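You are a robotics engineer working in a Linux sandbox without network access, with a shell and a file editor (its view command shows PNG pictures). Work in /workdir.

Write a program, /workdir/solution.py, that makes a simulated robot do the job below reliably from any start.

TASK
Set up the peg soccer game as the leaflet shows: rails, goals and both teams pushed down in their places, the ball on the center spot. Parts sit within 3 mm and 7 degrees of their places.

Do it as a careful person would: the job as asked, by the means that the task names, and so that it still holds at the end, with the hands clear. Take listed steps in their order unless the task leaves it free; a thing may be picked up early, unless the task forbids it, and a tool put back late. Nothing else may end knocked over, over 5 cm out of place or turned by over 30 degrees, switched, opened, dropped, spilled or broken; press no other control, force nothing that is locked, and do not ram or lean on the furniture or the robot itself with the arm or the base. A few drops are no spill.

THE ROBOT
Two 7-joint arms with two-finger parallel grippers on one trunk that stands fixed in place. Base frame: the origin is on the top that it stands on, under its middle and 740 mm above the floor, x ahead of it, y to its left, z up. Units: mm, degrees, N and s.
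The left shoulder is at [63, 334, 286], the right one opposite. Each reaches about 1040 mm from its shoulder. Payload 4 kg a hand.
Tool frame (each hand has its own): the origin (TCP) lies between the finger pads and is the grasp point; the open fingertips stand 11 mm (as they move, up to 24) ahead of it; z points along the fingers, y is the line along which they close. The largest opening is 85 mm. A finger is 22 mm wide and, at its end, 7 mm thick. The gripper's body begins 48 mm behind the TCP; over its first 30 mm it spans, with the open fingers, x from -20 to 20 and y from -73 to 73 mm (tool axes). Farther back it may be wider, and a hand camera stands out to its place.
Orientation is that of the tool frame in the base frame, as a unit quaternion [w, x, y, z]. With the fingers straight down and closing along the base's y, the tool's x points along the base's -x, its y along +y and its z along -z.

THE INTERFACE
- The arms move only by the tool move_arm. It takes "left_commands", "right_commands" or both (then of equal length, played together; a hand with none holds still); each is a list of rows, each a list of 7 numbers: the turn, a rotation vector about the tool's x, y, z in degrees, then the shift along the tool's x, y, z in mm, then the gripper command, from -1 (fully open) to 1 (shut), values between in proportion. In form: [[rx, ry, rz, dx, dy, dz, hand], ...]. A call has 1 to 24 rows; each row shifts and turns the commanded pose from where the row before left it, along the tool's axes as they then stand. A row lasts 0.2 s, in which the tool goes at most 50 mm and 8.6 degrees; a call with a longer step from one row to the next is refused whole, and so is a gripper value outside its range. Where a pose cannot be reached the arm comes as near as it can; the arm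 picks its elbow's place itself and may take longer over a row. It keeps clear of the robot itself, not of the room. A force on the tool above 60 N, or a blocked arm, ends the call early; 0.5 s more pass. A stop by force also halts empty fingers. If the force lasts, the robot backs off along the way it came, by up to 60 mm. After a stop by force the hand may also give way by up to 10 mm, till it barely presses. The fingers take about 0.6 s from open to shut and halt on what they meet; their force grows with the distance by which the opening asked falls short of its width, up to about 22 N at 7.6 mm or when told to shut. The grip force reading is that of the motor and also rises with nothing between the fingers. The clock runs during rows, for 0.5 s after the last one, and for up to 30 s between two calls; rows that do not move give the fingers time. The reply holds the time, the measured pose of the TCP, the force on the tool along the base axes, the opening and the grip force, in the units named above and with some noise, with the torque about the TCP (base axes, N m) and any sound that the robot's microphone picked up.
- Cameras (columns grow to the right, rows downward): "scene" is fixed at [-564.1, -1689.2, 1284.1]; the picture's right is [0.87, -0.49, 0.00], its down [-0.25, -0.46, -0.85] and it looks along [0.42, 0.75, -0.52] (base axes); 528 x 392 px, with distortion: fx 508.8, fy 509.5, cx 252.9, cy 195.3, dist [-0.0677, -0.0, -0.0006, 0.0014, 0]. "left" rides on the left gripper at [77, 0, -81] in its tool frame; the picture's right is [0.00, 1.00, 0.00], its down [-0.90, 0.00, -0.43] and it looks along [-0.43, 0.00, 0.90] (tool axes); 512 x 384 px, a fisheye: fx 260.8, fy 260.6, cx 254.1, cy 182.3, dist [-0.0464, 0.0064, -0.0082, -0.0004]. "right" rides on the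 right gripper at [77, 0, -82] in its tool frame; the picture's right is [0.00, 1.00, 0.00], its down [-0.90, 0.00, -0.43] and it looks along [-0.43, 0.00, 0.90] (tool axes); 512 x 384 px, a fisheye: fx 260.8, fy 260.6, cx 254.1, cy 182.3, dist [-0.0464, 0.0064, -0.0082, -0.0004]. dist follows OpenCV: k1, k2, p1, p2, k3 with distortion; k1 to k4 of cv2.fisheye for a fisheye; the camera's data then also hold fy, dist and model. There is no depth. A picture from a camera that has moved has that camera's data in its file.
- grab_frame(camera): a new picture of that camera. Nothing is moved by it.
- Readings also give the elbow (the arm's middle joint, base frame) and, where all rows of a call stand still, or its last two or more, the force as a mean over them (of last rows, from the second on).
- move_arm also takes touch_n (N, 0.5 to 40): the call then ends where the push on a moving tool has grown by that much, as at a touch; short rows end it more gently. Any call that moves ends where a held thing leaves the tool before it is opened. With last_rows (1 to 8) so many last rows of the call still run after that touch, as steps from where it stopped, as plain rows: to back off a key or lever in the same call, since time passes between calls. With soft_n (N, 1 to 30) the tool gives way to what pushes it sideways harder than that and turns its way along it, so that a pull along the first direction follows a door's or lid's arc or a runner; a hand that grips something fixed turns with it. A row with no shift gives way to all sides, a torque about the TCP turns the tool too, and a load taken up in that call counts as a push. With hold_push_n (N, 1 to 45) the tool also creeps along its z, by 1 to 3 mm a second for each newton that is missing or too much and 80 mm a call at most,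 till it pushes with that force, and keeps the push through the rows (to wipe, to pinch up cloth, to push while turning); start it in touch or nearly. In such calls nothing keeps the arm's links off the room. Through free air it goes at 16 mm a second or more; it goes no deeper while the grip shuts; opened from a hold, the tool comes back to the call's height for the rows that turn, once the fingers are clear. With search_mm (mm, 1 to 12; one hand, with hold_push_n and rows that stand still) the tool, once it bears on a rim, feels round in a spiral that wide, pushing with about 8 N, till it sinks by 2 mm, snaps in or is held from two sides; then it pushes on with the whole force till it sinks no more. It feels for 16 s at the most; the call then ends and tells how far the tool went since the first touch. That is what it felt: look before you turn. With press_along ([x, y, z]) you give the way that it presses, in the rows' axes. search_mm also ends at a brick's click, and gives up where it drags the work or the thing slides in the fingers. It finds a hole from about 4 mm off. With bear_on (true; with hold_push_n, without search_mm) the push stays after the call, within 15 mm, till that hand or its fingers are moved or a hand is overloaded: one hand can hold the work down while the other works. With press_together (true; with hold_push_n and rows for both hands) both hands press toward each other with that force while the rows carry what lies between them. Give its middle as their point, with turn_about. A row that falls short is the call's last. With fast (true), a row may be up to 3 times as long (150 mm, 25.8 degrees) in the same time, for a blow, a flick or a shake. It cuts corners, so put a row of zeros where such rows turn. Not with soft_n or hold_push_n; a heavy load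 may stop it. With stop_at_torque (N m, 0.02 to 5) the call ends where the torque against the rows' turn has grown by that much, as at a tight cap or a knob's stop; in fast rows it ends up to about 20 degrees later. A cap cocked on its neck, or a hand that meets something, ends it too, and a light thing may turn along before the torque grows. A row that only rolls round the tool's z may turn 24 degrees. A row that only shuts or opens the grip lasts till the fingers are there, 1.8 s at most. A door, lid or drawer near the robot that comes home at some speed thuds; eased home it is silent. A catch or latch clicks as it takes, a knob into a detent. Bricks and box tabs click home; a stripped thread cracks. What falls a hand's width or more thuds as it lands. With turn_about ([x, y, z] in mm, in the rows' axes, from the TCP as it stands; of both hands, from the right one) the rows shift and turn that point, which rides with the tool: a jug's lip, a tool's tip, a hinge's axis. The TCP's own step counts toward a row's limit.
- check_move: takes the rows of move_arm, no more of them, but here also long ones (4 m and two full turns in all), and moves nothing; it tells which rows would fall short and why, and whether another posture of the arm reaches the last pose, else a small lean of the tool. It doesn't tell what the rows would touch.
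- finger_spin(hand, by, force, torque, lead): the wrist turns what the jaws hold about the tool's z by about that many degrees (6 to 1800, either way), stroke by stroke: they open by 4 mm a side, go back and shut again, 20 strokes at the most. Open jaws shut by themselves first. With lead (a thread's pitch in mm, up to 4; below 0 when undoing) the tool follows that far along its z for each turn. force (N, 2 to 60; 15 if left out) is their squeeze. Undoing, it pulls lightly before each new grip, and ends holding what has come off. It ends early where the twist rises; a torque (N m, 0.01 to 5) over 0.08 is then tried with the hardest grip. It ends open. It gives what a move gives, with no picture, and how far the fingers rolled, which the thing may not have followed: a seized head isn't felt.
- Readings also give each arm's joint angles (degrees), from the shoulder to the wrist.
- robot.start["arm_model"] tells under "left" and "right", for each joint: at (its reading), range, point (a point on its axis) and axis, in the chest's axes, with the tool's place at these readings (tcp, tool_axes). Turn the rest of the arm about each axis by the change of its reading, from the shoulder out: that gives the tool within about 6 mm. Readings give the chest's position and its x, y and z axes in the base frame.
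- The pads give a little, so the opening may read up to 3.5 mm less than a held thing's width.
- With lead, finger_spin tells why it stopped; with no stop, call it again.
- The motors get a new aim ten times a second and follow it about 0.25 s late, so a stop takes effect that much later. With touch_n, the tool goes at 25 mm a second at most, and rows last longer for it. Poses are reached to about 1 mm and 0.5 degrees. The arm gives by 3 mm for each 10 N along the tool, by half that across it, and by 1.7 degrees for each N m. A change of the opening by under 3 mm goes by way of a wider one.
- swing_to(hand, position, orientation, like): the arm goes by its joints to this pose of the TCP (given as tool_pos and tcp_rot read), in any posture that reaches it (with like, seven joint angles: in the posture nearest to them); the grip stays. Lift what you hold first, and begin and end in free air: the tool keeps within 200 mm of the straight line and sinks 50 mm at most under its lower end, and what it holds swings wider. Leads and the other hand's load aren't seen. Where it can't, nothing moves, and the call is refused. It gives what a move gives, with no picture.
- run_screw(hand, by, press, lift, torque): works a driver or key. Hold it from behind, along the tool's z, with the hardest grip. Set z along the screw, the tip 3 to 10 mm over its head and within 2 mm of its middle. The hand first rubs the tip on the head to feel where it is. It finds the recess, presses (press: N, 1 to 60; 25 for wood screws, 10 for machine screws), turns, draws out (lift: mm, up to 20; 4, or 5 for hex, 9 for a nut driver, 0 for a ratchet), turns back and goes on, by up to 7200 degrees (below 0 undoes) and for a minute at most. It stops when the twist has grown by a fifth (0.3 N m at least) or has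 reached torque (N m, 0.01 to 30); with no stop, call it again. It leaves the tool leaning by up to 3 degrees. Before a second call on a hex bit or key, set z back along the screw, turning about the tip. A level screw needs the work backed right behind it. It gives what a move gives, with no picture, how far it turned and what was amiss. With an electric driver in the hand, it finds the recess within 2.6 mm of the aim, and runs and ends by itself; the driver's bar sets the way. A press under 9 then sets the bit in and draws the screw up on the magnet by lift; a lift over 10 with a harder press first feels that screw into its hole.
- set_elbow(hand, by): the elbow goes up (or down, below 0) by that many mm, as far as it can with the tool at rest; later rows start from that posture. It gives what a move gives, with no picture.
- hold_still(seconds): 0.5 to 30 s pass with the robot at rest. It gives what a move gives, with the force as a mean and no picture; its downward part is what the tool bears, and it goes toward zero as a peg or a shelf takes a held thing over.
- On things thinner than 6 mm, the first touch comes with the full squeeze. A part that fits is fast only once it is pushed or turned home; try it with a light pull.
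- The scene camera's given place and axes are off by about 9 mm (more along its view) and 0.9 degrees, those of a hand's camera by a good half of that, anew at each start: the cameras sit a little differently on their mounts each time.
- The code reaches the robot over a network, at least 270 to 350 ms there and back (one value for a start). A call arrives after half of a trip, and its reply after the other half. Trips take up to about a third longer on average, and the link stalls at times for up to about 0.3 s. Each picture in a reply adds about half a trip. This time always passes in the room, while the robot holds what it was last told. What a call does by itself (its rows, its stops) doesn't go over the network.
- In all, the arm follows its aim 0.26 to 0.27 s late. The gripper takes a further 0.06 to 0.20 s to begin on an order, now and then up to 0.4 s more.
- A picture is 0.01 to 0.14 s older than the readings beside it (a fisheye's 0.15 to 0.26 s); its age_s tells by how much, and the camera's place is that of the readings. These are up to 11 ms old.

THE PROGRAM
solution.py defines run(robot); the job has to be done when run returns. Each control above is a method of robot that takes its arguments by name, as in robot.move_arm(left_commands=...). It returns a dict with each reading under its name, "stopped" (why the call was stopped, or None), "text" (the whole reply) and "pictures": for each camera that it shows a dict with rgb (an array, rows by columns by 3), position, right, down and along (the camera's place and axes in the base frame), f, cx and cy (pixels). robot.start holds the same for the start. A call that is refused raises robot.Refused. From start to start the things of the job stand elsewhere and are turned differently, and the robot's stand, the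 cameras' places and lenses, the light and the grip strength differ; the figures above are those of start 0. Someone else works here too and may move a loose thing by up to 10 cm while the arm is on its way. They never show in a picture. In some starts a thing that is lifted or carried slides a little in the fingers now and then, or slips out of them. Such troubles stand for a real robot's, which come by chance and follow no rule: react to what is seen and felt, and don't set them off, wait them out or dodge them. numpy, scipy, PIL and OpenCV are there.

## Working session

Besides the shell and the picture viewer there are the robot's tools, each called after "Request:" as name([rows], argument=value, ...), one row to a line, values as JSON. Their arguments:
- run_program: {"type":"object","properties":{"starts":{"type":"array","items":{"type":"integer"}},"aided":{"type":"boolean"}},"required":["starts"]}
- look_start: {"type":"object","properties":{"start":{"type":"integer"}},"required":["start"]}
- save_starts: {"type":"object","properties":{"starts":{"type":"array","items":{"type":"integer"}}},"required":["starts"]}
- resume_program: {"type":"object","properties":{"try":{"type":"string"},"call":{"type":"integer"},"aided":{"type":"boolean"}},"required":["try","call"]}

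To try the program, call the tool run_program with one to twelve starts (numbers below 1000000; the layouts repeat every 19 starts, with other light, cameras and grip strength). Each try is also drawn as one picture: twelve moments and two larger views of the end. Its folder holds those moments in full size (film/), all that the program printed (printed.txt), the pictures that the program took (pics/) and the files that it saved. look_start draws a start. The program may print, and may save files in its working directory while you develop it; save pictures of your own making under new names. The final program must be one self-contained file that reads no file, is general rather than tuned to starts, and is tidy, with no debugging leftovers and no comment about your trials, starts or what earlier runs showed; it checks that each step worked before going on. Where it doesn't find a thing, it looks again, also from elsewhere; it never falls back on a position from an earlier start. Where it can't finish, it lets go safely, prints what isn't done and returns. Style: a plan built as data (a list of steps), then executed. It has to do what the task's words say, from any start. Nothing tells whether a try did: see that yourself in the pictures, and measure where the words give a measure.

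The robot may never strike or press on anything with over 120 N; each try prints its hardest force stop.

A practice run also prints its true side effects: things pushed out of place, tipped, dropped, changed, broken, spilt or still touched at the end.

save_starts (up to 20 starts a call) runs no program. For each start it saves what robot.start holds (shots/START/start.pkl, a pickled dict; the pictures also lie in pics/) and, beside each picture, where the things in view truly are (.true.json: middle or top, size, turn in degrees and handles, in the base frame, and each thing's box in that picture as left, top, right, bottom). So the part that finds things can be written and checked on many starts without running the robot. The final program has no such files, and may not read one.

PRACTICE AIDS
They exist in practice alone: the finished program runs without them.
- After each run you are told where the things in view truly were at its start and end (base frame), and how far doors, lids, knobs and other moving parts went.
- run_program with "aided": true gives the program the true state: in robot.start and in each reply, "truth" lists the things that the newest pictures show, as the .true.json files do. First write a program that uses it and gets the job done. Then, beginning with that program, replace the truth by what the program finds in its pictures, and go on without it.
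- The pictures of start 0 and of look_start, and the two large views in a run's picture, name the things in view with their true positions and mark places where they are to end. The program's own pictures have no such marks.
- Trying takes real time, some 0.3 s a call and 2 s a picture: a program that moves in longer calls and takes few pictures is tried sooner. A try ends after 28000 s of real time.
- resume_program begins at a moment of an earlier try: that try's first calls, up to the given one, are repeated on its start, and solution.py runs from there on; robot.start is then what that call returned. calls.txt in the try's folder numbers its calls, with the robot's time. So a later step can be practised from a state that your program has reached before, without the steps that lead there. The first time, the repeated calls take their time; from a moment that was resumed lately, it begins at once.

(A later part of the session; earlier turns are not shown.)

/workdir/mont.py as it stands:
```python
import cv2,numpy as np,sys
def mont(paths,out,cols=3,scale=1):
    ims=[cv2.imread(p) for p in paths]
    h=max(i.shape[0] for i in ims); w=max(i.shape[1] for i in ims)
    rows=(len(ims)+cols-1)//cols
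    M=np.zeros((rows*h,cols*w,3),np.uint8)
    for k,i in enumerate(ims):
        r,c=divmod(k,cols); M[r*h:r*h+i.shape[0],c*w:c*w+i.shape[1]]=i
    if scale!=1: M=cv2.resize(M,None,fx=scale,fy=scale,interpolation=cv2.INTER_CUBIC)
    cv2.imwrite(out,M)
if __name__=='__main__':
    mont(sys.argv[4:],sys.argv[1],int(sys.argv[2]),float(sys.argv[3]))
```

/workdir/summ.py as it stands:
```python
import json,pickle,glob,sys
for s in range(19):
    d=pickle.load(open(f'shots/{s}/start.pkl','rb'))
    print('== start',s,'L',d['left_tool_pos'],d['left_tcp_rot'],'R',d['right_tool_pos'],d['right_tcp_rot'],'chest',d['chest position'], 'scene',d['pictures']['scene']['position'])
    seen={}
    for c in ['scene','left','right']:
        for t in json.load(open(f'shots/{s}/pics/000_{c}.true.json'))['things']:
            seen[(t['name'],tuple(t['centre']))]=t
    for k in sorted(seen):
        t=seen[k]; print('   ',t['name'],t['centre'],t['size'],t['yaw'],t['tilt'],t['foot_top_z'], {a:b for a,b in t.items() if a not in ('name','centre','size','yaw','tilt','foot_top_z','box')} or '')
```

View /workdir/v/m1.png

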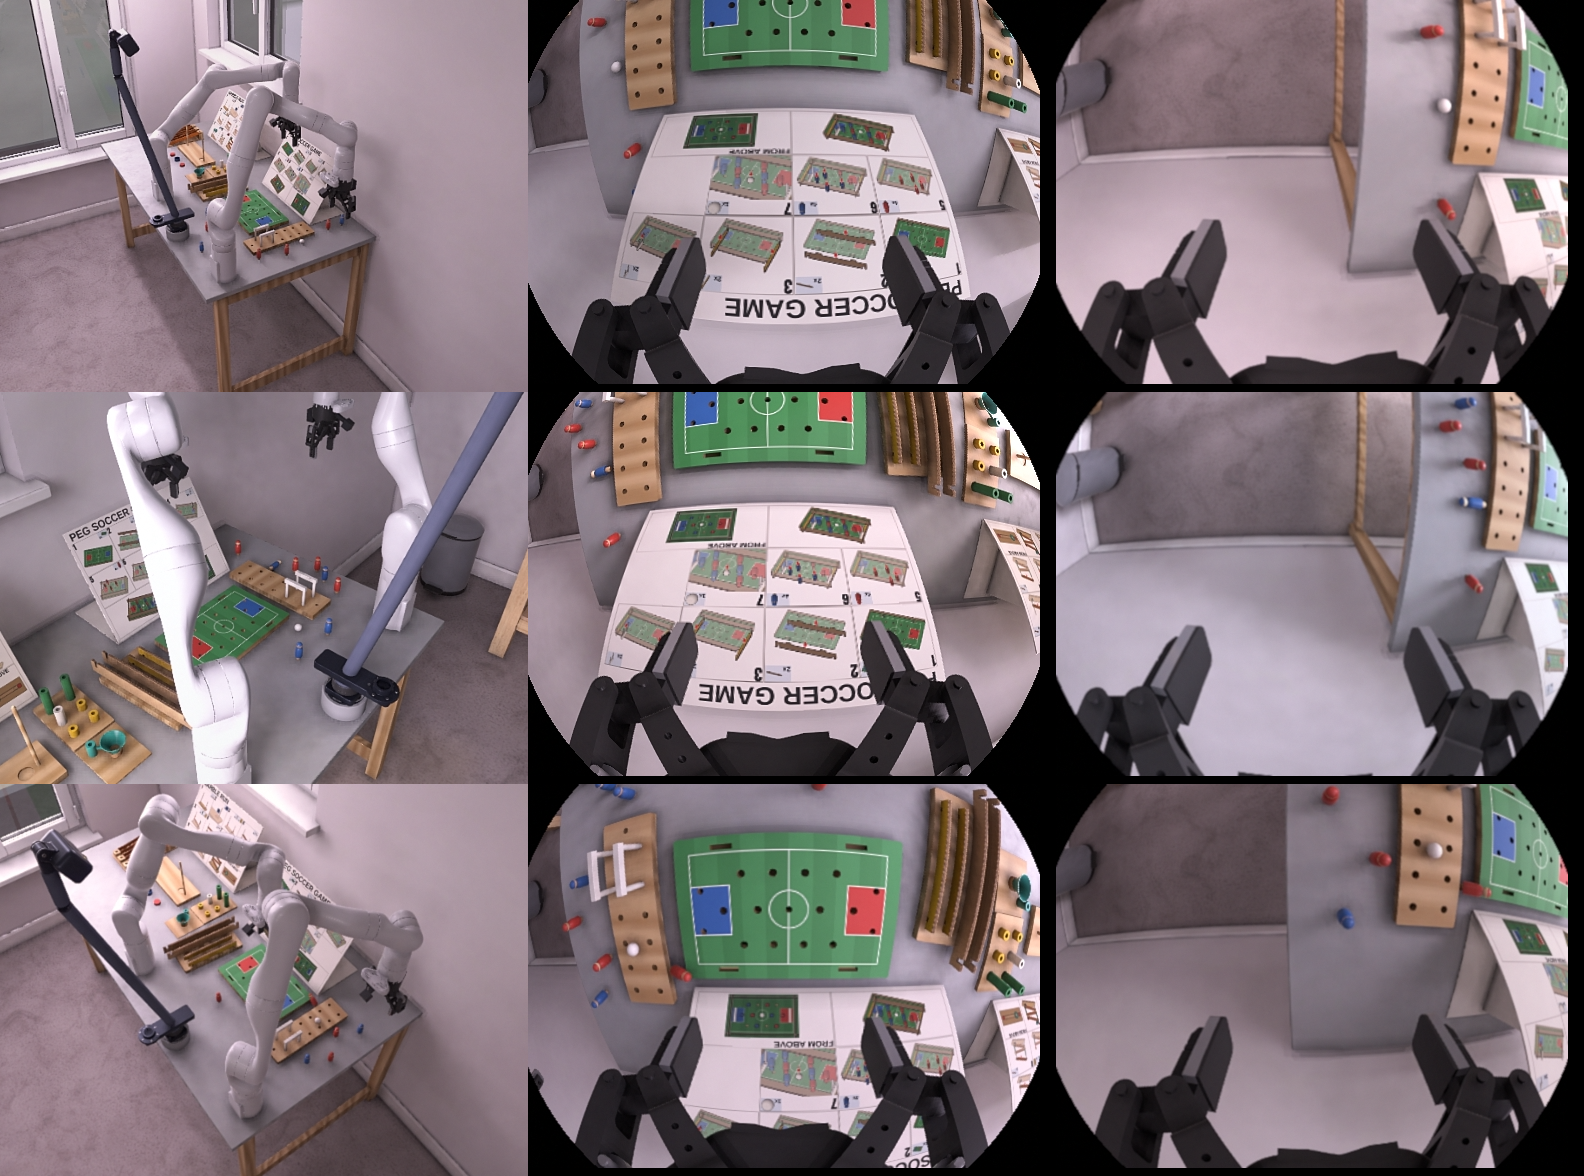

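```bash
cd /workdir; python3 summ.py > summ.txt; sed -n '150,400p' summ.txt | grep -v "white goal \[290.0, -2[15][19].0, 40.0\] \[10.0, 68.0, 72.0\] -90.0" | sed 's/\[18.0, 18.0, 54.0\]//; s/\.0//g' | cut -c1-150
```

```text
    soccer pitch [365, -5, 9] [300, 200, 18] -90 0 [0, 18] 
    white wooden ball [377, -295, 10] [20, 20, 20] 94 0 [0, 20] 
== start 9 L [373.7, -43.4, 340.1] [0, 0, 1, 0] R [64.8, -801.1, 261.3] [0, 0, 1, 0] chest [0.1, 0, 285.7] scene [ 40.1 219.1 767.5]
    blue peg player [56, -613, 27]  -132 0 [0, 54] 
    blue peg player [98, -574, 27]  -167 0 [0, 54] 
    blue peg player [140, -523, 27]  -72 0 [0, 54] 
    blue peg player [549, -632, 27]  113 0 [0, 54] 
    end rail [284, -92, 20] [200, 6, 32] 1 0 [4, 36] 
    end rail [285, -126, 20] [200, 6, 32] 1 0 [4, 36] 
    long rail [283, -24, 27] [300, 6, 43] 1 0 [5, 48] 
    long rail [284, -58, 27] [300, 6, 43] 1 0 [5, 48] 
    long spacer [420, 39, 40] [20, 20, 72] -90 0 [4, 76] 
    red peg player [167, -461, 27]  77 0 [0, 54] 
    red peg player [241, -667, 27]  -2 0 [0, 54] 
    red peg player [281, -692, 27]  50 0 [0, 54] 
    red peg player [449, -334, 27]  -114 0 [0, 54] 
    white goal [240, -609, 40] [10, 68, 72] -90 0 [4, 76] 
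    white goal [240, -561, 40] [10, 68, 72] -90 0 [4, 76] 
    white wooden ball [168, -405, 10] [20, 20, 20] -165 0 [0, 20] 
== start 10 L [540.9, 53, 295.5] [0, 0, 1, 0] R [427.5, -335.5, 250.6] [0, 0, 1, 0] chest [0, 0.2, 285.6] scene [ -56.  -449.6  836.9]
    blue peg player [296, -387, 27]  109 0 [0, 54] 
    blue peg player [390, -362, 27]  81 0 [0, 54] 
    blue peg player [464, -312, 27]  -89 0 [0, 54] 
    blue peg player [498, -144, 27]  163 0 [0, 54] 
    end rail [293, 193, 20] [200, 6, 32] -7 0 [4, 36] 
    end rail [297, 227, 20] [200, 6, 32] -7 0 [4, 36] 
    long rail [301, 261, 27] [300, 6, 43] -7 0 [5, 48] 
    long rail [305, 294, 27] [300, 6, 43] -7 0 [5, 48] 
    peg soccer leaflet [629, -5, 133] [420, 193, 265] -90 0 [0, 265] 
    red peg player [163, -143, 27]  79 0 [0, 54] 
    red peg player [174, -9, 27]  7 0 [0, 54] 
    red peg player [451, -353, 27]  0 0 [0, 54] 
    red peg player [499, -79, 27]  -115 0 [0, 54] 
    white goal [264, -257, 40] [10, 68, 72] -91 0 [4, 76] 
    white goal [265, -209, 40] [10, 68, 72] -91 0 [4, 76] 
    white wooden ball [180, -282, 10] [20, 20, 20] -8 0 [0, 20] 
== start 11 L [535.6, 90.7, 269.3] [0, 0, 1, 0] R [455.3, -398, 241.5] [0, -001, 1, 0] chest [-0.1, -0.1, 285.9] scene [-109.7  370.5  839.9]
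    blue peg player [134, -285, 27]  -97 0 [0, 54] 
    blue peg player [205, -40, 27]  -60 0 [0, 54] 
    blue peg player [502, 22, 27]  -41 0 [0, 54] 
    blue peg player [561, -396, 27]  82 0 [0, 54] 
    end rail [391, 177, 20] [200, 6, 32] 1 0 [4, 36] 
    end rail [391, 211, 20] [200, 6, 32] 1 0 [4, 36] 
    long rail [390, 245, 27] [300, 6, 43] 1 0 [5, 48] 
    long rail [390, 279, 27] [300, 6, 43] 1 0 [5, 48] 
    peg soccer leaflet [629, -55, 133] [420, 193, 265] -90 0 [0, 265] 
    red peg player [403, -390, 27]  21 0 [0, 54] 
    red peg player [494, -126, 27]  79 0 [0, 54] 
    red peg player [506, -173, 27]  96 0 [0, 54] 
    red peg player [567, -335, 27]  122 0 [0, 54] 
    white goal [290, -309, 40] [10, 68, 72] -90 0 [4, 76] 
    white goal [290, -261, 40] [10, 68, 72] -90 0 [4, 76] 
    white wooden ball [343, -372, 10] [20, 20, 20] 116 0 [0, 20] 
== start 12 L [376.2, -1.2, 254.8] [0, 0, 1, 0] R [396.7, -494.8, 321] [0, 0, 1, 0] chest [0.1, 0.1, 285.9] scene [-262.  -974.5  867.7]
    blue peg player [95, -90, 27]  149 0 [0, 54] 
    blue peg player [187, -347, 27]  -38 0 [0, 54] 
    blue peg player [210, -49, 27]  -34 0 [0, 54] 
    blue peg player [498, -163, 27]  -157 0 [0, 54] 
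    end rail [277, 163, 20] [200, 6, 32] 1 0 [4, 36] 
    end rail [277, 197, 20] [200, 6, 32] 1 0 [4, 36] 
    long rail [276, 231, 27] [300, 6, 43] 1 0 [5, 48] 
    long rail [276, 265, 27] [300, 6, 43] 1 0 [5, 48] 
    red peg player [155, -264, 27]  -137 0 [0, 54] 
    red peg player [357, -375, 9]  177 90 [-2, 19] 
    red peg player [466, -389, 27]  145 0 [0, 54] 
    red peg player [502, -106, 27]  -32 0 [0, 54] 
    soccer pitch [365, -55, 9] [300, 200, 18] -90 0 [0, 18] 
    white goal [290, -309, 40] [10, 68, 72] -90 0 [4, 76] 
    white goal [290, -261, 40] [10, 68, 72] -90 0 [4, 76] 
    white wooden ball [178, -217, 10] [20, 20, 20] -110 113 [-7, 27] 
== start 13 L [457.5, 46, 256.3] [0, 0, 1, 0] R [453.7, -299.5, 324.8] [0, 0, 1, 0] chest [-0, 0, 285.8] scene [ -88.1  -27.7 1378.7]
    blue peg player [91, -115, 27]  17 0 [0, 54] 
    blue peg player [166, 23, 27]  74 0 [0, 54] 
    blue peg player [229, 6, 27]  -151 0 [0, 54] 
    blue peg player [406, -349, 27]  75 0 [0, 54] 
    end rail [376, 227, 20] [200, 6, 32] -1 0 [4, 36] 
    end rail [377, 261, 20] [200, 6, 32] -1 0 [4, 36] 
    long rail [378, 295, 27] [300, 6, 43] -1 0 [5, 48] 
    long rail [378, 329, 27] [300, 6, 43] -1 0 [5, 48] 
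    peg soccer leaflet [629, -5, 133] [420, 193, 265] -90 0 [0, 265] 
    red peg player [152, -274, 27]  28 0 [0, 54] 
    red peg player [203, -31, 27]  -85 0 [0, 54] 
    red peg player [296, -336, 27]  -140 0 [0, 54] 
    red peg player [545, -261, 27]  16 0 [0, 54] 
    white wooden ball [152, -207, 10] [20, 20, 20] 59 0 [0, 20] 
== start 14 L [449.4, 96.6, 312.7] [0, 0, 1, 0] R [466.1, -280, 316.4] [001, 0, 1, 0] chest [0.2, 0.1, 285.8] scene [ -62.4    6.5 1038.2]
    blue peg player [286, -326, 9]  167 90 [-2, 19] 
    blue peg player [333, -370, 9]  10 90 [-3, 22] 
    blue peg player [366, -378, 27]  -153 0 [0, 54] 
    blue peg player [543, -347, 27]  -135 0 [0, 54] 
    end rail [359, 214, 20] [200, 6, 32] -4 0 [4, 36] 
    end rail [362, 248, 20] [200, 6, 32] -4 0 [4, 36] 
    long rail [364, 281, 27] [300, 6, 43] -4 0 [5, 48] 
    long rail [366, 315, 27] [300, 6, 43] -4 0 [5, 48] 
    peg soccer leaflet [629, -5, 133] [420, 193, 265] -90 0 [0, 265] 
    red peg player [155, -21, 27]  -138 0 [0, 54] 
    red peg player [179, -286, 27]  -127 0 [0, 54] 
    red peg player [210, -331, 27]  -142 0 [0, 54] 
    red peg player [212, 89, 27]  -22 0 [0, 54] 
    white wooden ball [174, -246, 10] [20, 20, 20] -175 0 [0, 20] 
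== start 15 L [539.1, 69.9, 309.4] [0, -002, 1, -001] R [473.1, -267.9, 297.5] [001, 0, 1, 0] chest [-0, -0, 285.7] scene [-284.3  550.7 1143.2]
    blue peg player [100, -44, 27]  -162 0 [0, 54] 
    blue peg player [147, 83, 27]  97 0 [0, 54] 
    blue peg player [206, 37, 27]  75 0 [0, 54] 
    blue peg player [212, -66, 27]  163 0 [0, 54] 
    end rail [387, 236, 20] [200, 6, 32] 3 0 [4, 36] 
    end rail [389, 202, 20] [200, 6, 32] 3 0 [4, 36] 
    long rail [384, 304, 27] [300, 6, 43] 3 0 [5, 48] 
    long rail [386, 270, 27] [300, 6, 43] 3 0 [5, 48] 
    peg soccer leaflet [629, -5, 133] [420, 193, 265] -90 0 [0, 265] 
    red peg player [133, -178, 27]  96 0 [0, 54] 
    red peg player [234, -374, 27]  -36 0 [0, 54] 
    red peg player [426, -346, 27]  -47 0 [0, 54] 
    red peg player [617, -262, 27]  -180 0 [0, 54] 
    white goal [265, -217, 40] [10, 68, 72] -87 0 [4, 76] 
    white goal [267, -265, 40] [10, 68, 72] -87 0 [4, 76] 
    white wooden ball [502, -17, 10] [20, 20, 20] -64 0 [0, 20] 
== start 16 L [541.6, -44.3, 296.3] [0, -001, 1, 0] R [447.1, -401.6, 323.3] [0, -001, 1, 0] chest [-0.1, 0, 285.8] scene [-277.7  520.3 1104.3]
    blue peg player [105, -242, 27]  -44 0 [0, 54] 
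    blue peg player [147, -294, 27]  -146 0 [0, 54] 
    blue peg player [309, -395, 27]  -161 0 [0, 54] 
    blue peg player [566, -344, 27]  -60 0 [0, 54] 
    end rail [311, 169, 20] [200, 6, 32] 4 0 [4, 36] 
    end rail [314, 135, 20] [200, 6, 32] 4 0 [4, 36] 
    long rail [307, 237, 27] [300, 6, 43] 4 0 [5, 48] 
    long rail [309, 203, 27] [300, 6, 43] 4 0 [5, 48] 
    peg soccer leaflet [597, 29, 133] [420, 193, 265] -92 0 [0, 265] 
    red peg player [117, -146, 27]  -95 0 [0, 54] 
    red peg player [204, -207, 27]  121 0 [0, 54] 
    red peg player [410, -392, 27]  60 0 [0, 54] 
    red peg player [568, -273, 27]  62 0 [0, 54] 
    white goal [290, -309, 40] [10, 68, 72] -90 0 [4, 76] 
    white goal [290, -261, 40] [10, 68, 72] -90 0 [4, 76] 
    white wooden ball [482, -340, 10] [20, 20, 20] 156 0 [0, 20] 
== start 17 L [455, 67.1, 256.4] [0, -001, 1, 0] R [500.4, -467, 284.2] [001, -001, 1, 0] chest [-0, 0, 285.8] scene [-437.5  947.1 1344.9]
    blue peg player [102, -160, 27]  -26 0 [0, 54] 
    blue peg player [355, -335, 27]  0 0 [0, 54] 
    blue peg player [493, 135, 27]  -75 0 [0, 54] 
    blue peg player [508, -309, 27]  -13 0 [0, 54] 
    end rail [380, 225, 20] [200, 6, 32] 5 0 [4, 36] 
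    end rail [383, 191, 20] [200, 6, 32] 5 0 [4, 36] 
    long rail [374, 293, 27] [300, 6, 43] 5 0 [5, 48] 
    long rail [377, 259, 27] [300, 6, 43] 5 0 [5, 48] 
    peg soccer leaflet [629, -5, 133] [420, 193, 265] -90 0 [0, 265] 
    red peg player [73, -119, 27]  -97 0 [0, 54] 
    red peg player [99, -20, 27]  117 0 [0, 54] 
    red peg player [148, -42, 27]  3 0 [0, 54] 
    red peg player [319, -339, 27]  108 0 [0, 54] 
    white wooden ball [404, -293, 10] [20, 20, 20] 115 0 [0, 20] 
== start 18 L [543.4, 12.6, 307.7] [0, 0, 1, 0] R [432.3, -615.6, 263.2] [0, 0, 1, 0] chest [-0.1, -0, 286] scene [-141.4  312.8  979.5]
    blue peg player [107, -239, 27]  117 0 [0, 54] 
    blue peg player [112, -199, 27]  67 0 [0, 54] 
    blue peg player [411, -345, 27]  -2 0 [0, 54] 
    end rail [267, 193, 20] [200, 6, 32] -5 0 [4, 36] 
    end rail [270, 227, 20] [200, 6, 32] -5 0 [4, 36] 
    long rail [273, 261, 27] [300, 6, 43] -5 0 [5, 48] 
    long rail [276, 295, 27] [300, 6, 43] -5 0 [5, 48] 
    peg soccer leaflet [579, -5, 133] [420, 193, 265] -90 0 [0, 265] 
    red peg player [56, -205, 27]  -144 0 [0, 54] 
    red peg player [288, -371, 27]  47 0 [0, 54] 
    red peg player [447, 66, 27]  -19 0 [0, 54] 
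    red peg player [463, -328, 27]  -54 0 [0, 54] 
    soccer pitch [315, -5, 9] [300, 200, 18] -90 0 [0, 18] 
    white goal [240, -259, 40] [10, 68, 72] -90 0 [4, 76] 
    white goal [240, -211, 40] [10, 68, 72] -90 0 [4, 76] 
    white wooden ball [113, -151, 10] [20, 20, 20] 50 0 [0, 20] 
```

Request:
look_start(start=2)

```text
t: 0.0
left_tool_pos: [376.0, -12.5, 253.5]
left_tcp_rot: [0.0, 0.0, 1.0, 0.0]
left_force: [-0.4, 0.1, 0.1]
left_ft_torque: [-0.01, 0.0, 0.0]
left_gripper_width: 85.3
left_finger_force: 0.2
left_joint angles: [48.6, 23.9, 2.1, 86.1, -0.9, 70.0, 133.6]
left_elbow: [176.4, 202.4, 669.0]
right_tool_pos: [502.4, -385.5, 246.6]
right_tcp_rot: [0.001, -0.001, 1.0, 0.0]
right_force: [0.6, -0.5, -0.4]
right_ft_torque: [0.01, -0.04, -0.03]
right_gripper_width: 85.0
right_finger_force: 0.1
right_joint angles: [28.3, 27.8, 54.1, 92.3, -23.4, 72.0, -149.9]
right_elbow: [240.1, -242.4, 656.0]
chest position: [0.2, -0.2, 285.8]
chest axes: [[1.0, 0.0004, 0.0], [-0.0004, 1.0, 0.0], [0.0, 0.0, 1.0]]
pictures: runs/002_start2/pics/000_scene.png, runs/002_start2/pics/000_right.png, runs/002_start2/pics/000_left.png
```

View /workdir/runs/002_start2/pics/000_left.png

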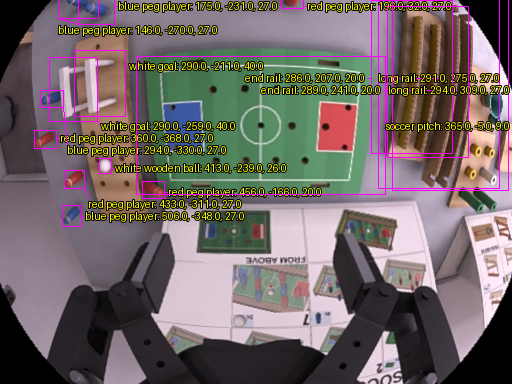

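```bash
cd /workdir; python3 mont.py v/m1.png 3 1 shots/{9,10,14}/pics/000_{scene,left,right}.png; python3 mont.py v/m2.png 1 3 shots/2/pics/000_left.png
```

```text
(no output)
```

View /workdir/v/m1.png

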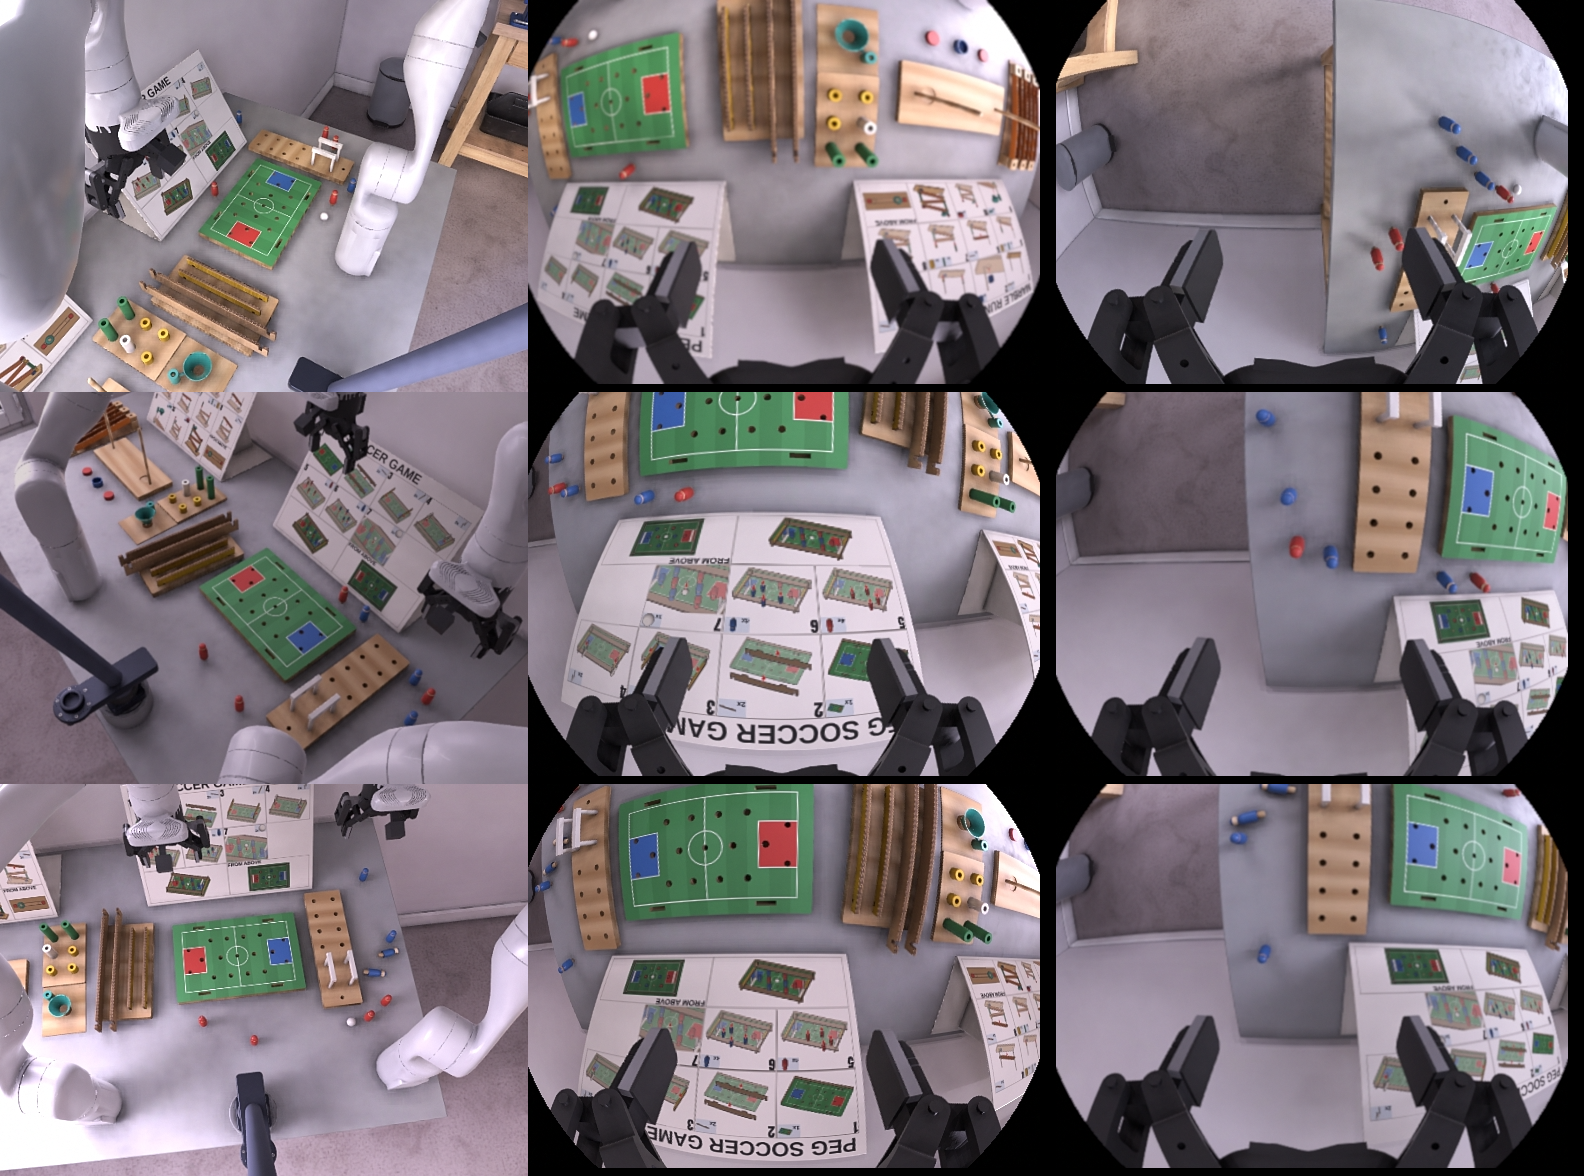

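View /workdir/v/m2.png

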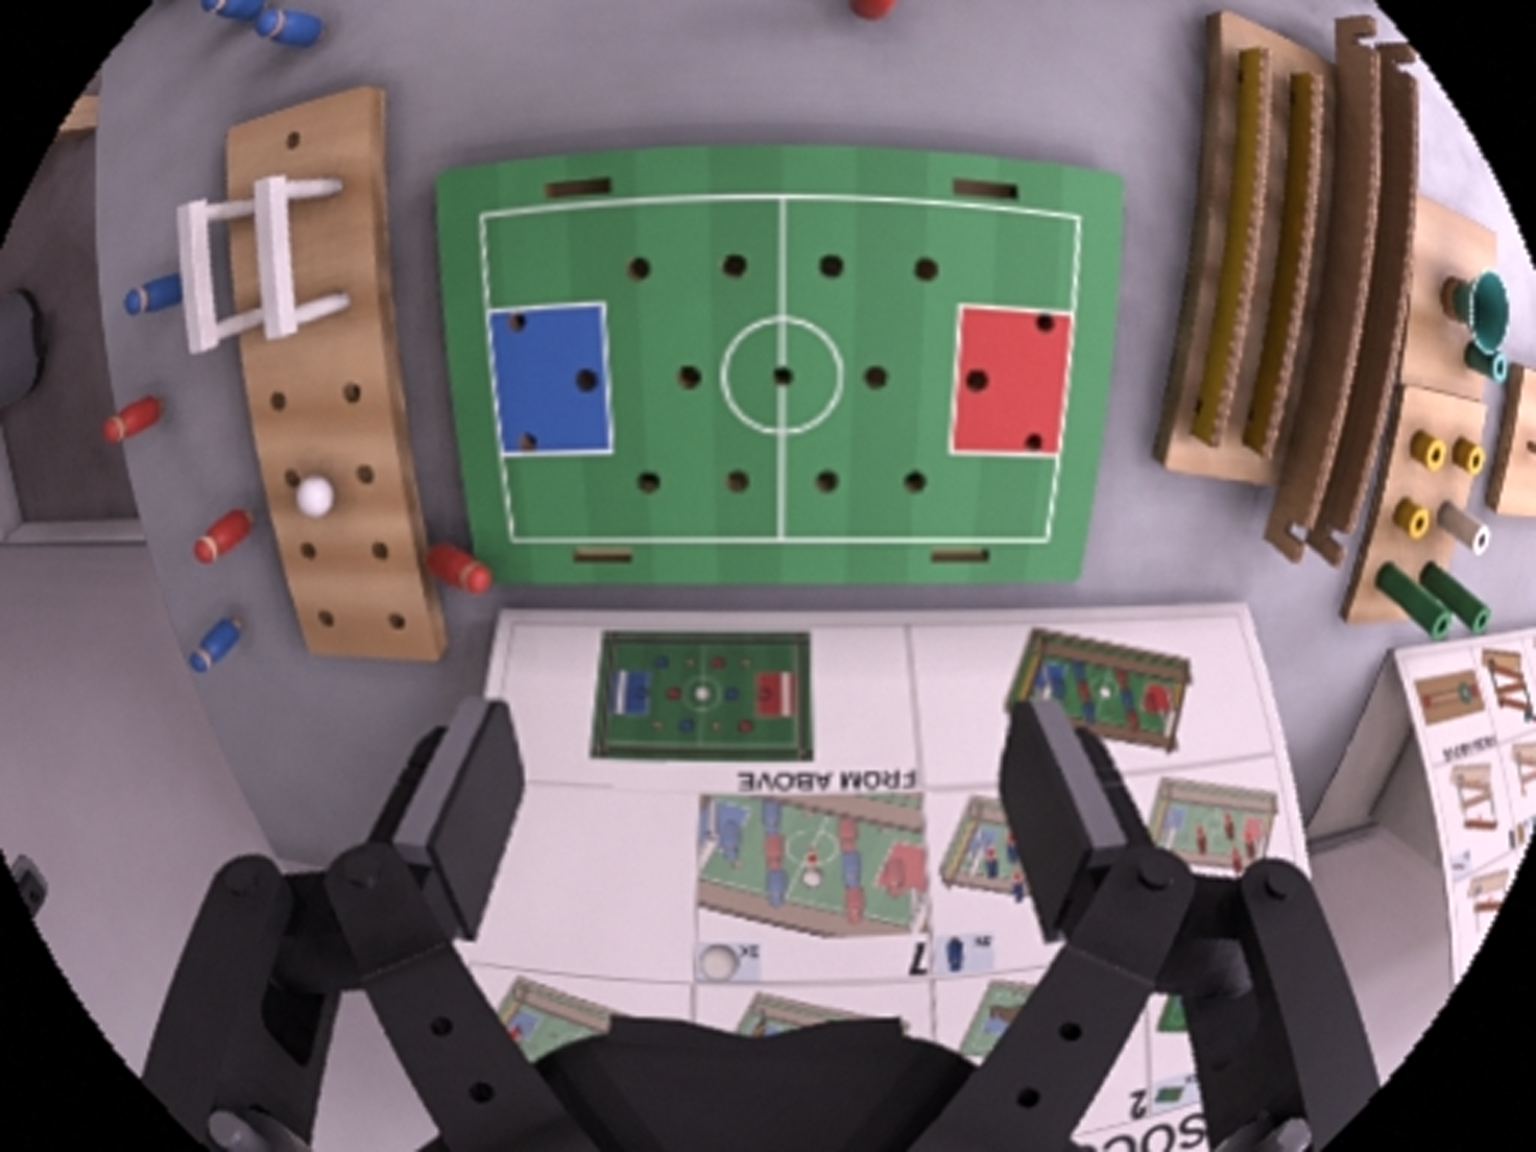

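```bash
cd /workdir; cat > kit.py <<'E'
import numpy as np, cv2, time, pickle, os
from scipy.spatial.transform import Rotation as Rot
def quat_to_R(q): return Rot.from_quat([q[1],q[2],q[3],q[0]]).as_matrix()
def R_to_quat(R):
    q=Rot.from_matrix(R).as_quat(); return [float(q[3]),float(q[0]),float(q[1]),float(q[2])]
def rz(d): return Rot.from_euler('z',d,degrees=True).as_matrix()
def ry(d): return Rot.from_euler('y',d,degrees=True).as_matrix()
def rx(d): return Rot.from_euler('x',d,degrees=True).as_matrix()
DOWN=np.diag([-1.,1,-1])
CAM_P=np.array([77,0,-81.])
CAM_R=np.array([[0,1,0],[-.9026,0,-.4305],[-.4305,0,.9026]]).T
def tool_for_cam(pos,along,down):
    along=np.array(along,float); along/=np.linalg.norm(along)
    down=np.array(down,float); down-=along*(down@along); down/=np.linalg.norm(down)
    C=np.stack([np.cross(down,along),down,along],1)
    R=C@CAM_R.T
    return np.array(pos)-R@CAM_P,R
class Arm:
    def __init__(s,robot,hand):
        s.r=robot; s.h=hand; s.last=robot.start; s.g=-1; s.sync()
    def sync(s):
        s.p=np.array(s.last[s.h+'_tool_pos'],float); s.R=quat_to_R(s.last[s.h+'_tcp_rot'])
    def rows(s,p,R,g,step=45,turn=8):
        p=np.array(p,float)
        rv=Rot.from_matrix(s.R.T@R).as_rotvec()
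        n=int(max(1,np.ceil(np.linalg.norm(p-s.p)/step),np.ceil(np.degrees(np.linalg.norm(rv))/turn)))
        out=[];Rc=s.R.copy();d=(p-s.p)/n
        for i in range(n):
            out.append([*map(float,np.degrees(rv/n)),*map(float,Rc.T@d),float(g)])
            Rc=Rc@Rot.from_rotvec(rv/n).as_matrix()
        return out
    def go(s,p=None,R=None,g=None,step=45,turn=8,still=0,**kw):
        p=s.p if p is None else np.array(p,float); R=s.R if R is None else R
        if g is not None: s.g=g
        rows=s.rows(p,R,s.g,step,turn)+[[0,0,0,0,0,0,float(s.g)]]*still
        for i in range(0,len(rows),24):
            s.last=s.r.move_arm(**{s.h+'_commands':rows[i:i+24]},**kw)
            if s.last['stopped']: break
        if s.last['stopped']: s.sync()
        else: s.p,s.R=p,R
        return s.last
    def swing(s,p,R,**kw):
        s.last=s.r.swing_to(hand=s.h,position=[float(v) for v in p],orientation=R_to_quat(R),**kw); s.sync(); return s.last
E
cat > solution.py <<'E'
import sys,os
print(os.getcwd(), os.path.exists('/workdir/kit.py'))
E
cat kit.py >> solution.py
cat >> solution.py <<'E'
def run(robot):
    L=Arm(robot,'left')
    r=L.go([380,0,300],DOWN); print(r['text']); print(r.keys(), r['pictures'].keys())
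    for y in (-110,0,110):
      for (x,z) in ((400,180),(450,290)):
        p,R=tool_for_cam([x,y,z],[0.8,0,-0.6],[0.6,0,0.8])
        print(p,R)
        r=L.go(p,R); print(r['text'])
        r=robot.grab_frame(camera='left'); print(r['text'],r.keys())
E
```

```text
(no output)
```

Request:
run_program(starts=[0])

```text
start 0: the program ran to its end; ended at 16 s after 13 calls; force stops 0; side effects: none; picture: runs/003_start0/film.png
truly, at the start (base frame, mm): long rail middle [326.0, 268.0, 27.0], turned -1.0 degrees; end rail middle [325.0, 200.0, 20.0], turned -1.0 degrees; white goal middle [290.0, -259.0, 40.0], turned -90.0 degrees; red peg player middle [334.0, -341.0, 27.0], turned -130.0 degrees; red peg player middle [586.0, -279.0, 27.0], turned 138.0 degrees; red peg player middle [223.0, -309.0, 27.0], turned -10.0 degrees; long rail middle [327.0, 302.0, 27.0], turned -1.0 degrees; end rail middle [325.0, 234.0, 20.0], turned -1.0 degrees; white goal middle [290.0, -211.0, 40.0], turned -90.0 degrees; blue peg player middle [168.0, 62.0, 27.0], turned 178.0 degrees; blue peg player middle [41.0, -157.0, 27.0], turned 93.0 degrees; blue peg player middle [220.0, -48.0, 27.0], turned -56.0 degrees; blue peg player middle [658.0, -281.0, 27.0], turned 82.0 degrees; white wooden ball middle [432.0, -306.0, 10.0], turned 159.0 degrees; peg soccer leaflet middle [629.0, -5.0, 133.0], turned -90.0 degrees; soccer pitch middle [365.0, -5.0, 9.0], turned -90.0 degrees
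truly, at the end (base frame, mm): long rail middle [326.0, 268.0, 27.0], turned -1.0 degrees; end rail middle [325.0, 200.0, 20.0], turned -1.0 degrees; white goal middle [290.0, -259.0, 40.0], turned -90.0 degrees; red peg player middle [334.0, -341.0, 27.0], turned -130.0 degrees; red peg player middle [586.0, -279.0, 27.0], turned 138.0 degrees; red peg player middle [223.0, -309.0, 27.0], turned -10.0 degrees; long rail middle [327.0, 302.0, 27.0], turned -1.0 degrees; end rail middle [325.0, 234.0, 20.0], turned -1.0 degrees; white goal middle [290.0, -211.0, 40.0], turned -90.0 degrees; blue peg player middle [41.0, -157.0, 27.0], turned 93.0 degrees; blue peg player middle [220.0, -48.0, 27.0], turned -56.0 degrees; blue peg player middle [658.0, -281.0, 27.0], turned 82.0 degrees; white wooden ball middle [432.0, -306.0, 10.0], turned 159.0 degrees; peg soccer leaflet middle [629.0, -5.0, 133.0], turned -90.0 degrees; soccer pitch middle [365.0, -5.0, 9.0], turned -90.0 degrees; long spacer middle [470.0, 389.0, 40.0], turned -90.0 degrees
_finger_force: 0.0
left_joint angles: [47.7, 27.9, 6.8, 86.7, 20.9, 46.5, 126.1]
left_elbow: [198.5, 188.0, 656.6]
right_tool_pos: [462.4, -485.3, 258.1]
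right_tcp_rot: [0.0, 0.0, 1.0, 0.0]
right_force: [-0.4, -0.1, 0.1]
right_ft_torque: [-0.02, -0.02, 0.0]
right_gripper_width: 84.9
right_finger_force: 0.0
right_joint angles: [11.5, 23.1, 47.0, 93.5, -17.7, 71.2, -141.0]
right_elbow: [228.9, -300.7, 670.1]
left joints allow a turn about the tool's z of: [60.0, -360.0]
chest position: [-0.1, 0.0, 285.9]
chest axes: [[1.0, 0.0, 0.0], [0.0, 1.0, 0.0], [0.0, 0.0, 1.0]]
taken dict_keys(['stopped', 'text', 'taken', 'pictures'])
[505.7851 110.     143.9483] [[-0.88596  0.       0.46378]
 [ 0.       1.       0.     ]
 [-0.46378  0.      -0.88596]]
t: 13.6
left_tool_pos: [506.7, 113.8, 143.8]
left_tcp_rot: [0.239, 0.002, 0.971, 0.0]
left_force: [-0.4, 0.8, -0.2]
left_ft_torque: [0.04, 0.02, 0.02]
left_gripper_width: 85.3
left_finger_force: 0.0
left_joint angles: [46.1, 25.4, 14.4, 117.3, 31.9, 17.1, 117.1]
left_elbow: [190.8, 202.3, 665.3]
right_tool_pos: [462.4, -485.3, 258.1]
right_tcp_rot: [0.0, 0.0, 1.0, 0.0]
right_force: [-0.7, 0.2, -0.2]
right_ft_torque: [0.01, 0.0, -0.03]
right_gripper_width: 84.9
right_finger_force: 0.0
right_joint angles: [11.5, 23.1, 47.0, 93.5, -17.7, 71.2, -141.0]
right_elbow: [228.9, -300.7, 670.1]
left joints allow a turn about the tool's z of: [90.0, -360.0]
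chest position: [-0.1, 0.0, 285.9]
chest axes: [[1.0, 0.0001, 0.0], [-0.0001, 1.0, 0.0], [0.0, 0.0, 1.0]]
taken dict_keys(['stopped', 'text', 'taken', 'pictures'])
[555.7851 110.     253.9483] [[-0.88596  0.       0.46378]
 [ 0.       1.       0.     ]
 [-0.46378  0.      -0.88596]]
t: 15.6
left_tool_pos: [557.9, 115.1, 253.7]
left_tcp_rot: [0.239, 0.002, 0.971, 0.0]
left_force: [-0.6, -0.8, -0.2]
left_ft_torque: [0.0, 0.02, -0.01]
left_gripper_width: 85.3
left_finger_force: 0.1
left_joint angles: [34.0, 19.4, 4.0, 100.0, 20.1, 38.2, 136.3]
left_elbow: [178.3, 257.2, 682.8]
right_tool_pos: [462.4, -485.3, 258.1]
right_tcp_rot: [0.0, 0.0, 1.0, 0.0]
right_force: [0.1, -0.3, 0.5]
right_ft_torque: [-0.03, -0.02, 0.02]
right_gripper_width: 84.9
right_finger_force: 0.0
right_joint angles: [11.5, 23.1, 47.0, 93.5, -17.7, 71.2, -141.0]
right_elbow: [228.9, -300.7, 670.1]
left joints allow a turn about the tool's z of: [70.0, -360.0]
chest position: [-0.1, 0.0, 285.9]
chest axes: [[1.0, 0.0, 0.0], [0.0, 1.0, 0.0], [0.0, 0.0, 1.0]]
taken dict_keys(['stopped', 'text', 'taken', 'pictures'])
```

```bash
cd /workdir; ls -R runs/003_start0; head -c 2500 runs/003_start0/printed.txt; cat runs/003_start0/calls.txt | cut -c1-200; grep -E "^\[[0-9]|left_tool_pos|left_tcp" runs/003_start0/printed.txt | cut -c1-100
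```

```text
runs/003_start0:
calls.txt
film
film.png
pics
printed.txt
solution.py

runs/003_start0/film:
00_0s.png
01_0s.png
02_5s.png
03_5s.png
04_5s.png
05_5s.png
06_12s.png
07_12s.png
08_12s.png
09_12s.png
10_16s.png
11_16s.png

runs/003_start0/pics:
000_left.json
000_left.png
000_right.json
000_right.png
000_scene.json
000_scene.png
004_left.json
004_left.png
006_left.json
006_left.png
008_left.json
008_left.png
011_left.json
011_left.png
013_left.json
013_left.png
015_left.json
015_left.png
/workdir/runs/003_start0 True
t: 2.3
left_tool_pos: [381.5, -0.2, 301.9]
left_tcp_rot: [0.0, 0.0, 1.0, 0.0]
left_force: [0.9, 0.5, -0.1]
left_ft_torque: [-0.01, -0.03, 0.01]
left_gripper_width: 85.3
left_finger_force: 0.2
left_joint angles: [42.5, 21.6, -4.5, 80.6, 1.7, 77.9, 132.9]
left_elbow: [175.5, 231.4, 677.7]
right_tool_pos: [462.4, -485.3, 258.2]
right_tcp_rot: [0.0, 0.0, 1.0, 0.0]
right_force: [0.7, -0.7, 1.7]
right_ft_torque: [0.01, 0.02, 0.0]
right_gripper_width: 84.9
right_finger_force: 0.1
right_joint angles: [11.5, 23.1, 47.0, 93.5, -17.7, 71.2, -141.0]
right_elbow: [228.9, -306.8, 674.9]
left joints allow a turn about the tool's z of: [50.0, -360.0]
chest position: [-0.1, 0.0, 285.9]
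chest axes: [[1.0, 0.0, 0.0], [0.0, 1.0, 0.0], [0.0, 0.0, 1.0]]
dict_keys(['stopped', 'text', 't', 'left_tool_pos', 'left_tcp_rot', 'left_force', 'left_ft_torque', 'left_gripper_width', 'left_finger_force', 'left_joint angles', 'left_elbow', 'right_tool_pos', 'right_tcp_rot', 'right_force', 'right_ft_torque', 'right_gripper_width', 'right_finger_force', 'right_joint angles', 'right_elbow', "left joints allow a turn about the tool's z of", 'chest position', 'chest axes', 'pictures']) dict_keys([])
[ 505.7851 -110.      143.9483] [[-0.88596  0.       0.46378]
 [ 0.       1.       0.     ]
 [-0.46378  0.      -0.88596]]
t: 5.1
left_tool_pos: [506.7, -109.4, 145.8]
left_tcp_rot: [0.239, 0.002, 0.971, 0.0]
left_force: [0.1, -0.1, -0.6]
left_ft_torque: [-0.01, 0.03, 0.03]
left_gripper_width: 85.3
left_finger_force: 0.1
left_joint angles: [60.6, 41.3, 9.0, 84.3, 25.3, 41.0, 108.4]
left_elbow: [200.7, 89.5, 602.5]
right_tool_pos: [462.4, -485.3, 258.1]
right_tcp_rot: [0.0, 0.0, 1.0, 0.0]
right_force: [0.1, 0.4, 0.5]
right_ft_torque: [0.01, -0.03, 0.0]
right_gripper_width: 84.9
right_finger_force: 0.1
right_joint angles: [11.5, 23.1, 47.0, 93.5, -17.7, 71.2, -141.0]
right_elbow: [228.9, -306.8, 674.9]
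left joints allow a turn about the tool's z of: [80.0, -350.0]
chest position: [-0.1, 0.0, 285.9]
chest axes: [[1.0, 0.0, 0.0], [0.0, 1.0, 0.0], [0.0, 0.0, 1.0]]
taken dict_keys(['stopped', 'text', 'taken', 'pictures'])
[ 555.7851 -110.      253.9483] [[-0.88596  0.       0.46378]
 [ 0.       1.       0.     ]
 [-0.46378  0.      -0.88596]]
t: 7.0
left_tool_pos: [553.8, -109.2, 253.9]
left_tcp_rot: [0.237, 0.002, 0.972, 0.0]
left_force: [-0.6, 0.0, -0.7]
left_ft_torque: [0.02, 0.0, 0.02]
left_gripper_width: 85.3
left_finger_force: 0.0
left_joint angles: [54.2, 38.2, 5.8, 681 2.3 s move_arm
2 5.1 s move_arm
3 5.4 s grab_frame
4 7.0 s move_arm
5 7.3 s grab_frame
6 9.3 s move_arm
7 9.6 s grab_frame
8 11.3 s move_arm
9 11.7 s grab_frame
10 13.6 s move_arm
11 13.9 s grab_frame
12 15.6 s move_arm
13 15.9 s grab_frame
left_tool_pos: [381.5, -0.2, 301.9]
left_tcp_rot: [0.0, 0.0, 1.0, 0.0]
dict_keys(['stopped', 'text', 't', 'left_tool_pos', 'left_tcp_rot', 'left_force', 'left_ft_torque', 
left_tool_pos: [506.7, -109.4, 145.8]
left_tcp_rot: [0.239, 0.002, 0.971, 0.0]
left_tool_pos: [553.8, -109.2, 253.9]
left_tcp_rot: [0.237, 0.002, 0.972, 0.0]
[505.7851   0.     143.9483] [[-0.88596  0.       0.46378]
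left_tool_pos: [506.0, 1.0, 144.2]
left_tcp_rot: [0.239, 0.002, 0.971, 0.0]
[555.7851   0.     253.9483] [[-0.88596  0.       0.46378]
left_tool_pos: [554.3, -2.3, 252.9]
left_tcp_rot: [0.239, 0.002, 0.971, 0.0]
[505.7851 110.     143.9483] [[-0.88596  0.       0.46378]
left_tool_pos: [506.7, 113.8, 143.8]
left_tcp_rot: [0.239, 0.002, 0.971, 0.0]
[555.7851 110.     253.9483] [[-0.88596  0.       0.46378]
left_tool_pos: [557.9, 115.1, 253.7]
left_tcp_rot: [0.239, 0.002, 0.971, 0.0]
```

```bash
cd /workdir; python3 - <<'E'
import cv2,numpy as np
ims=[cv2.rotate(cv2.imread(f'runs/003_start0/pics/{n}_left.png'),cv2.ROTATE_180) for n in ['015','011','006','013','008','004']]
M=np.vstack([np.hstack(ims[:3]),np.hstack(ims[3:])])
cv2.imwrite('v/m1.png',M)
E
```

```text
(no output)
```

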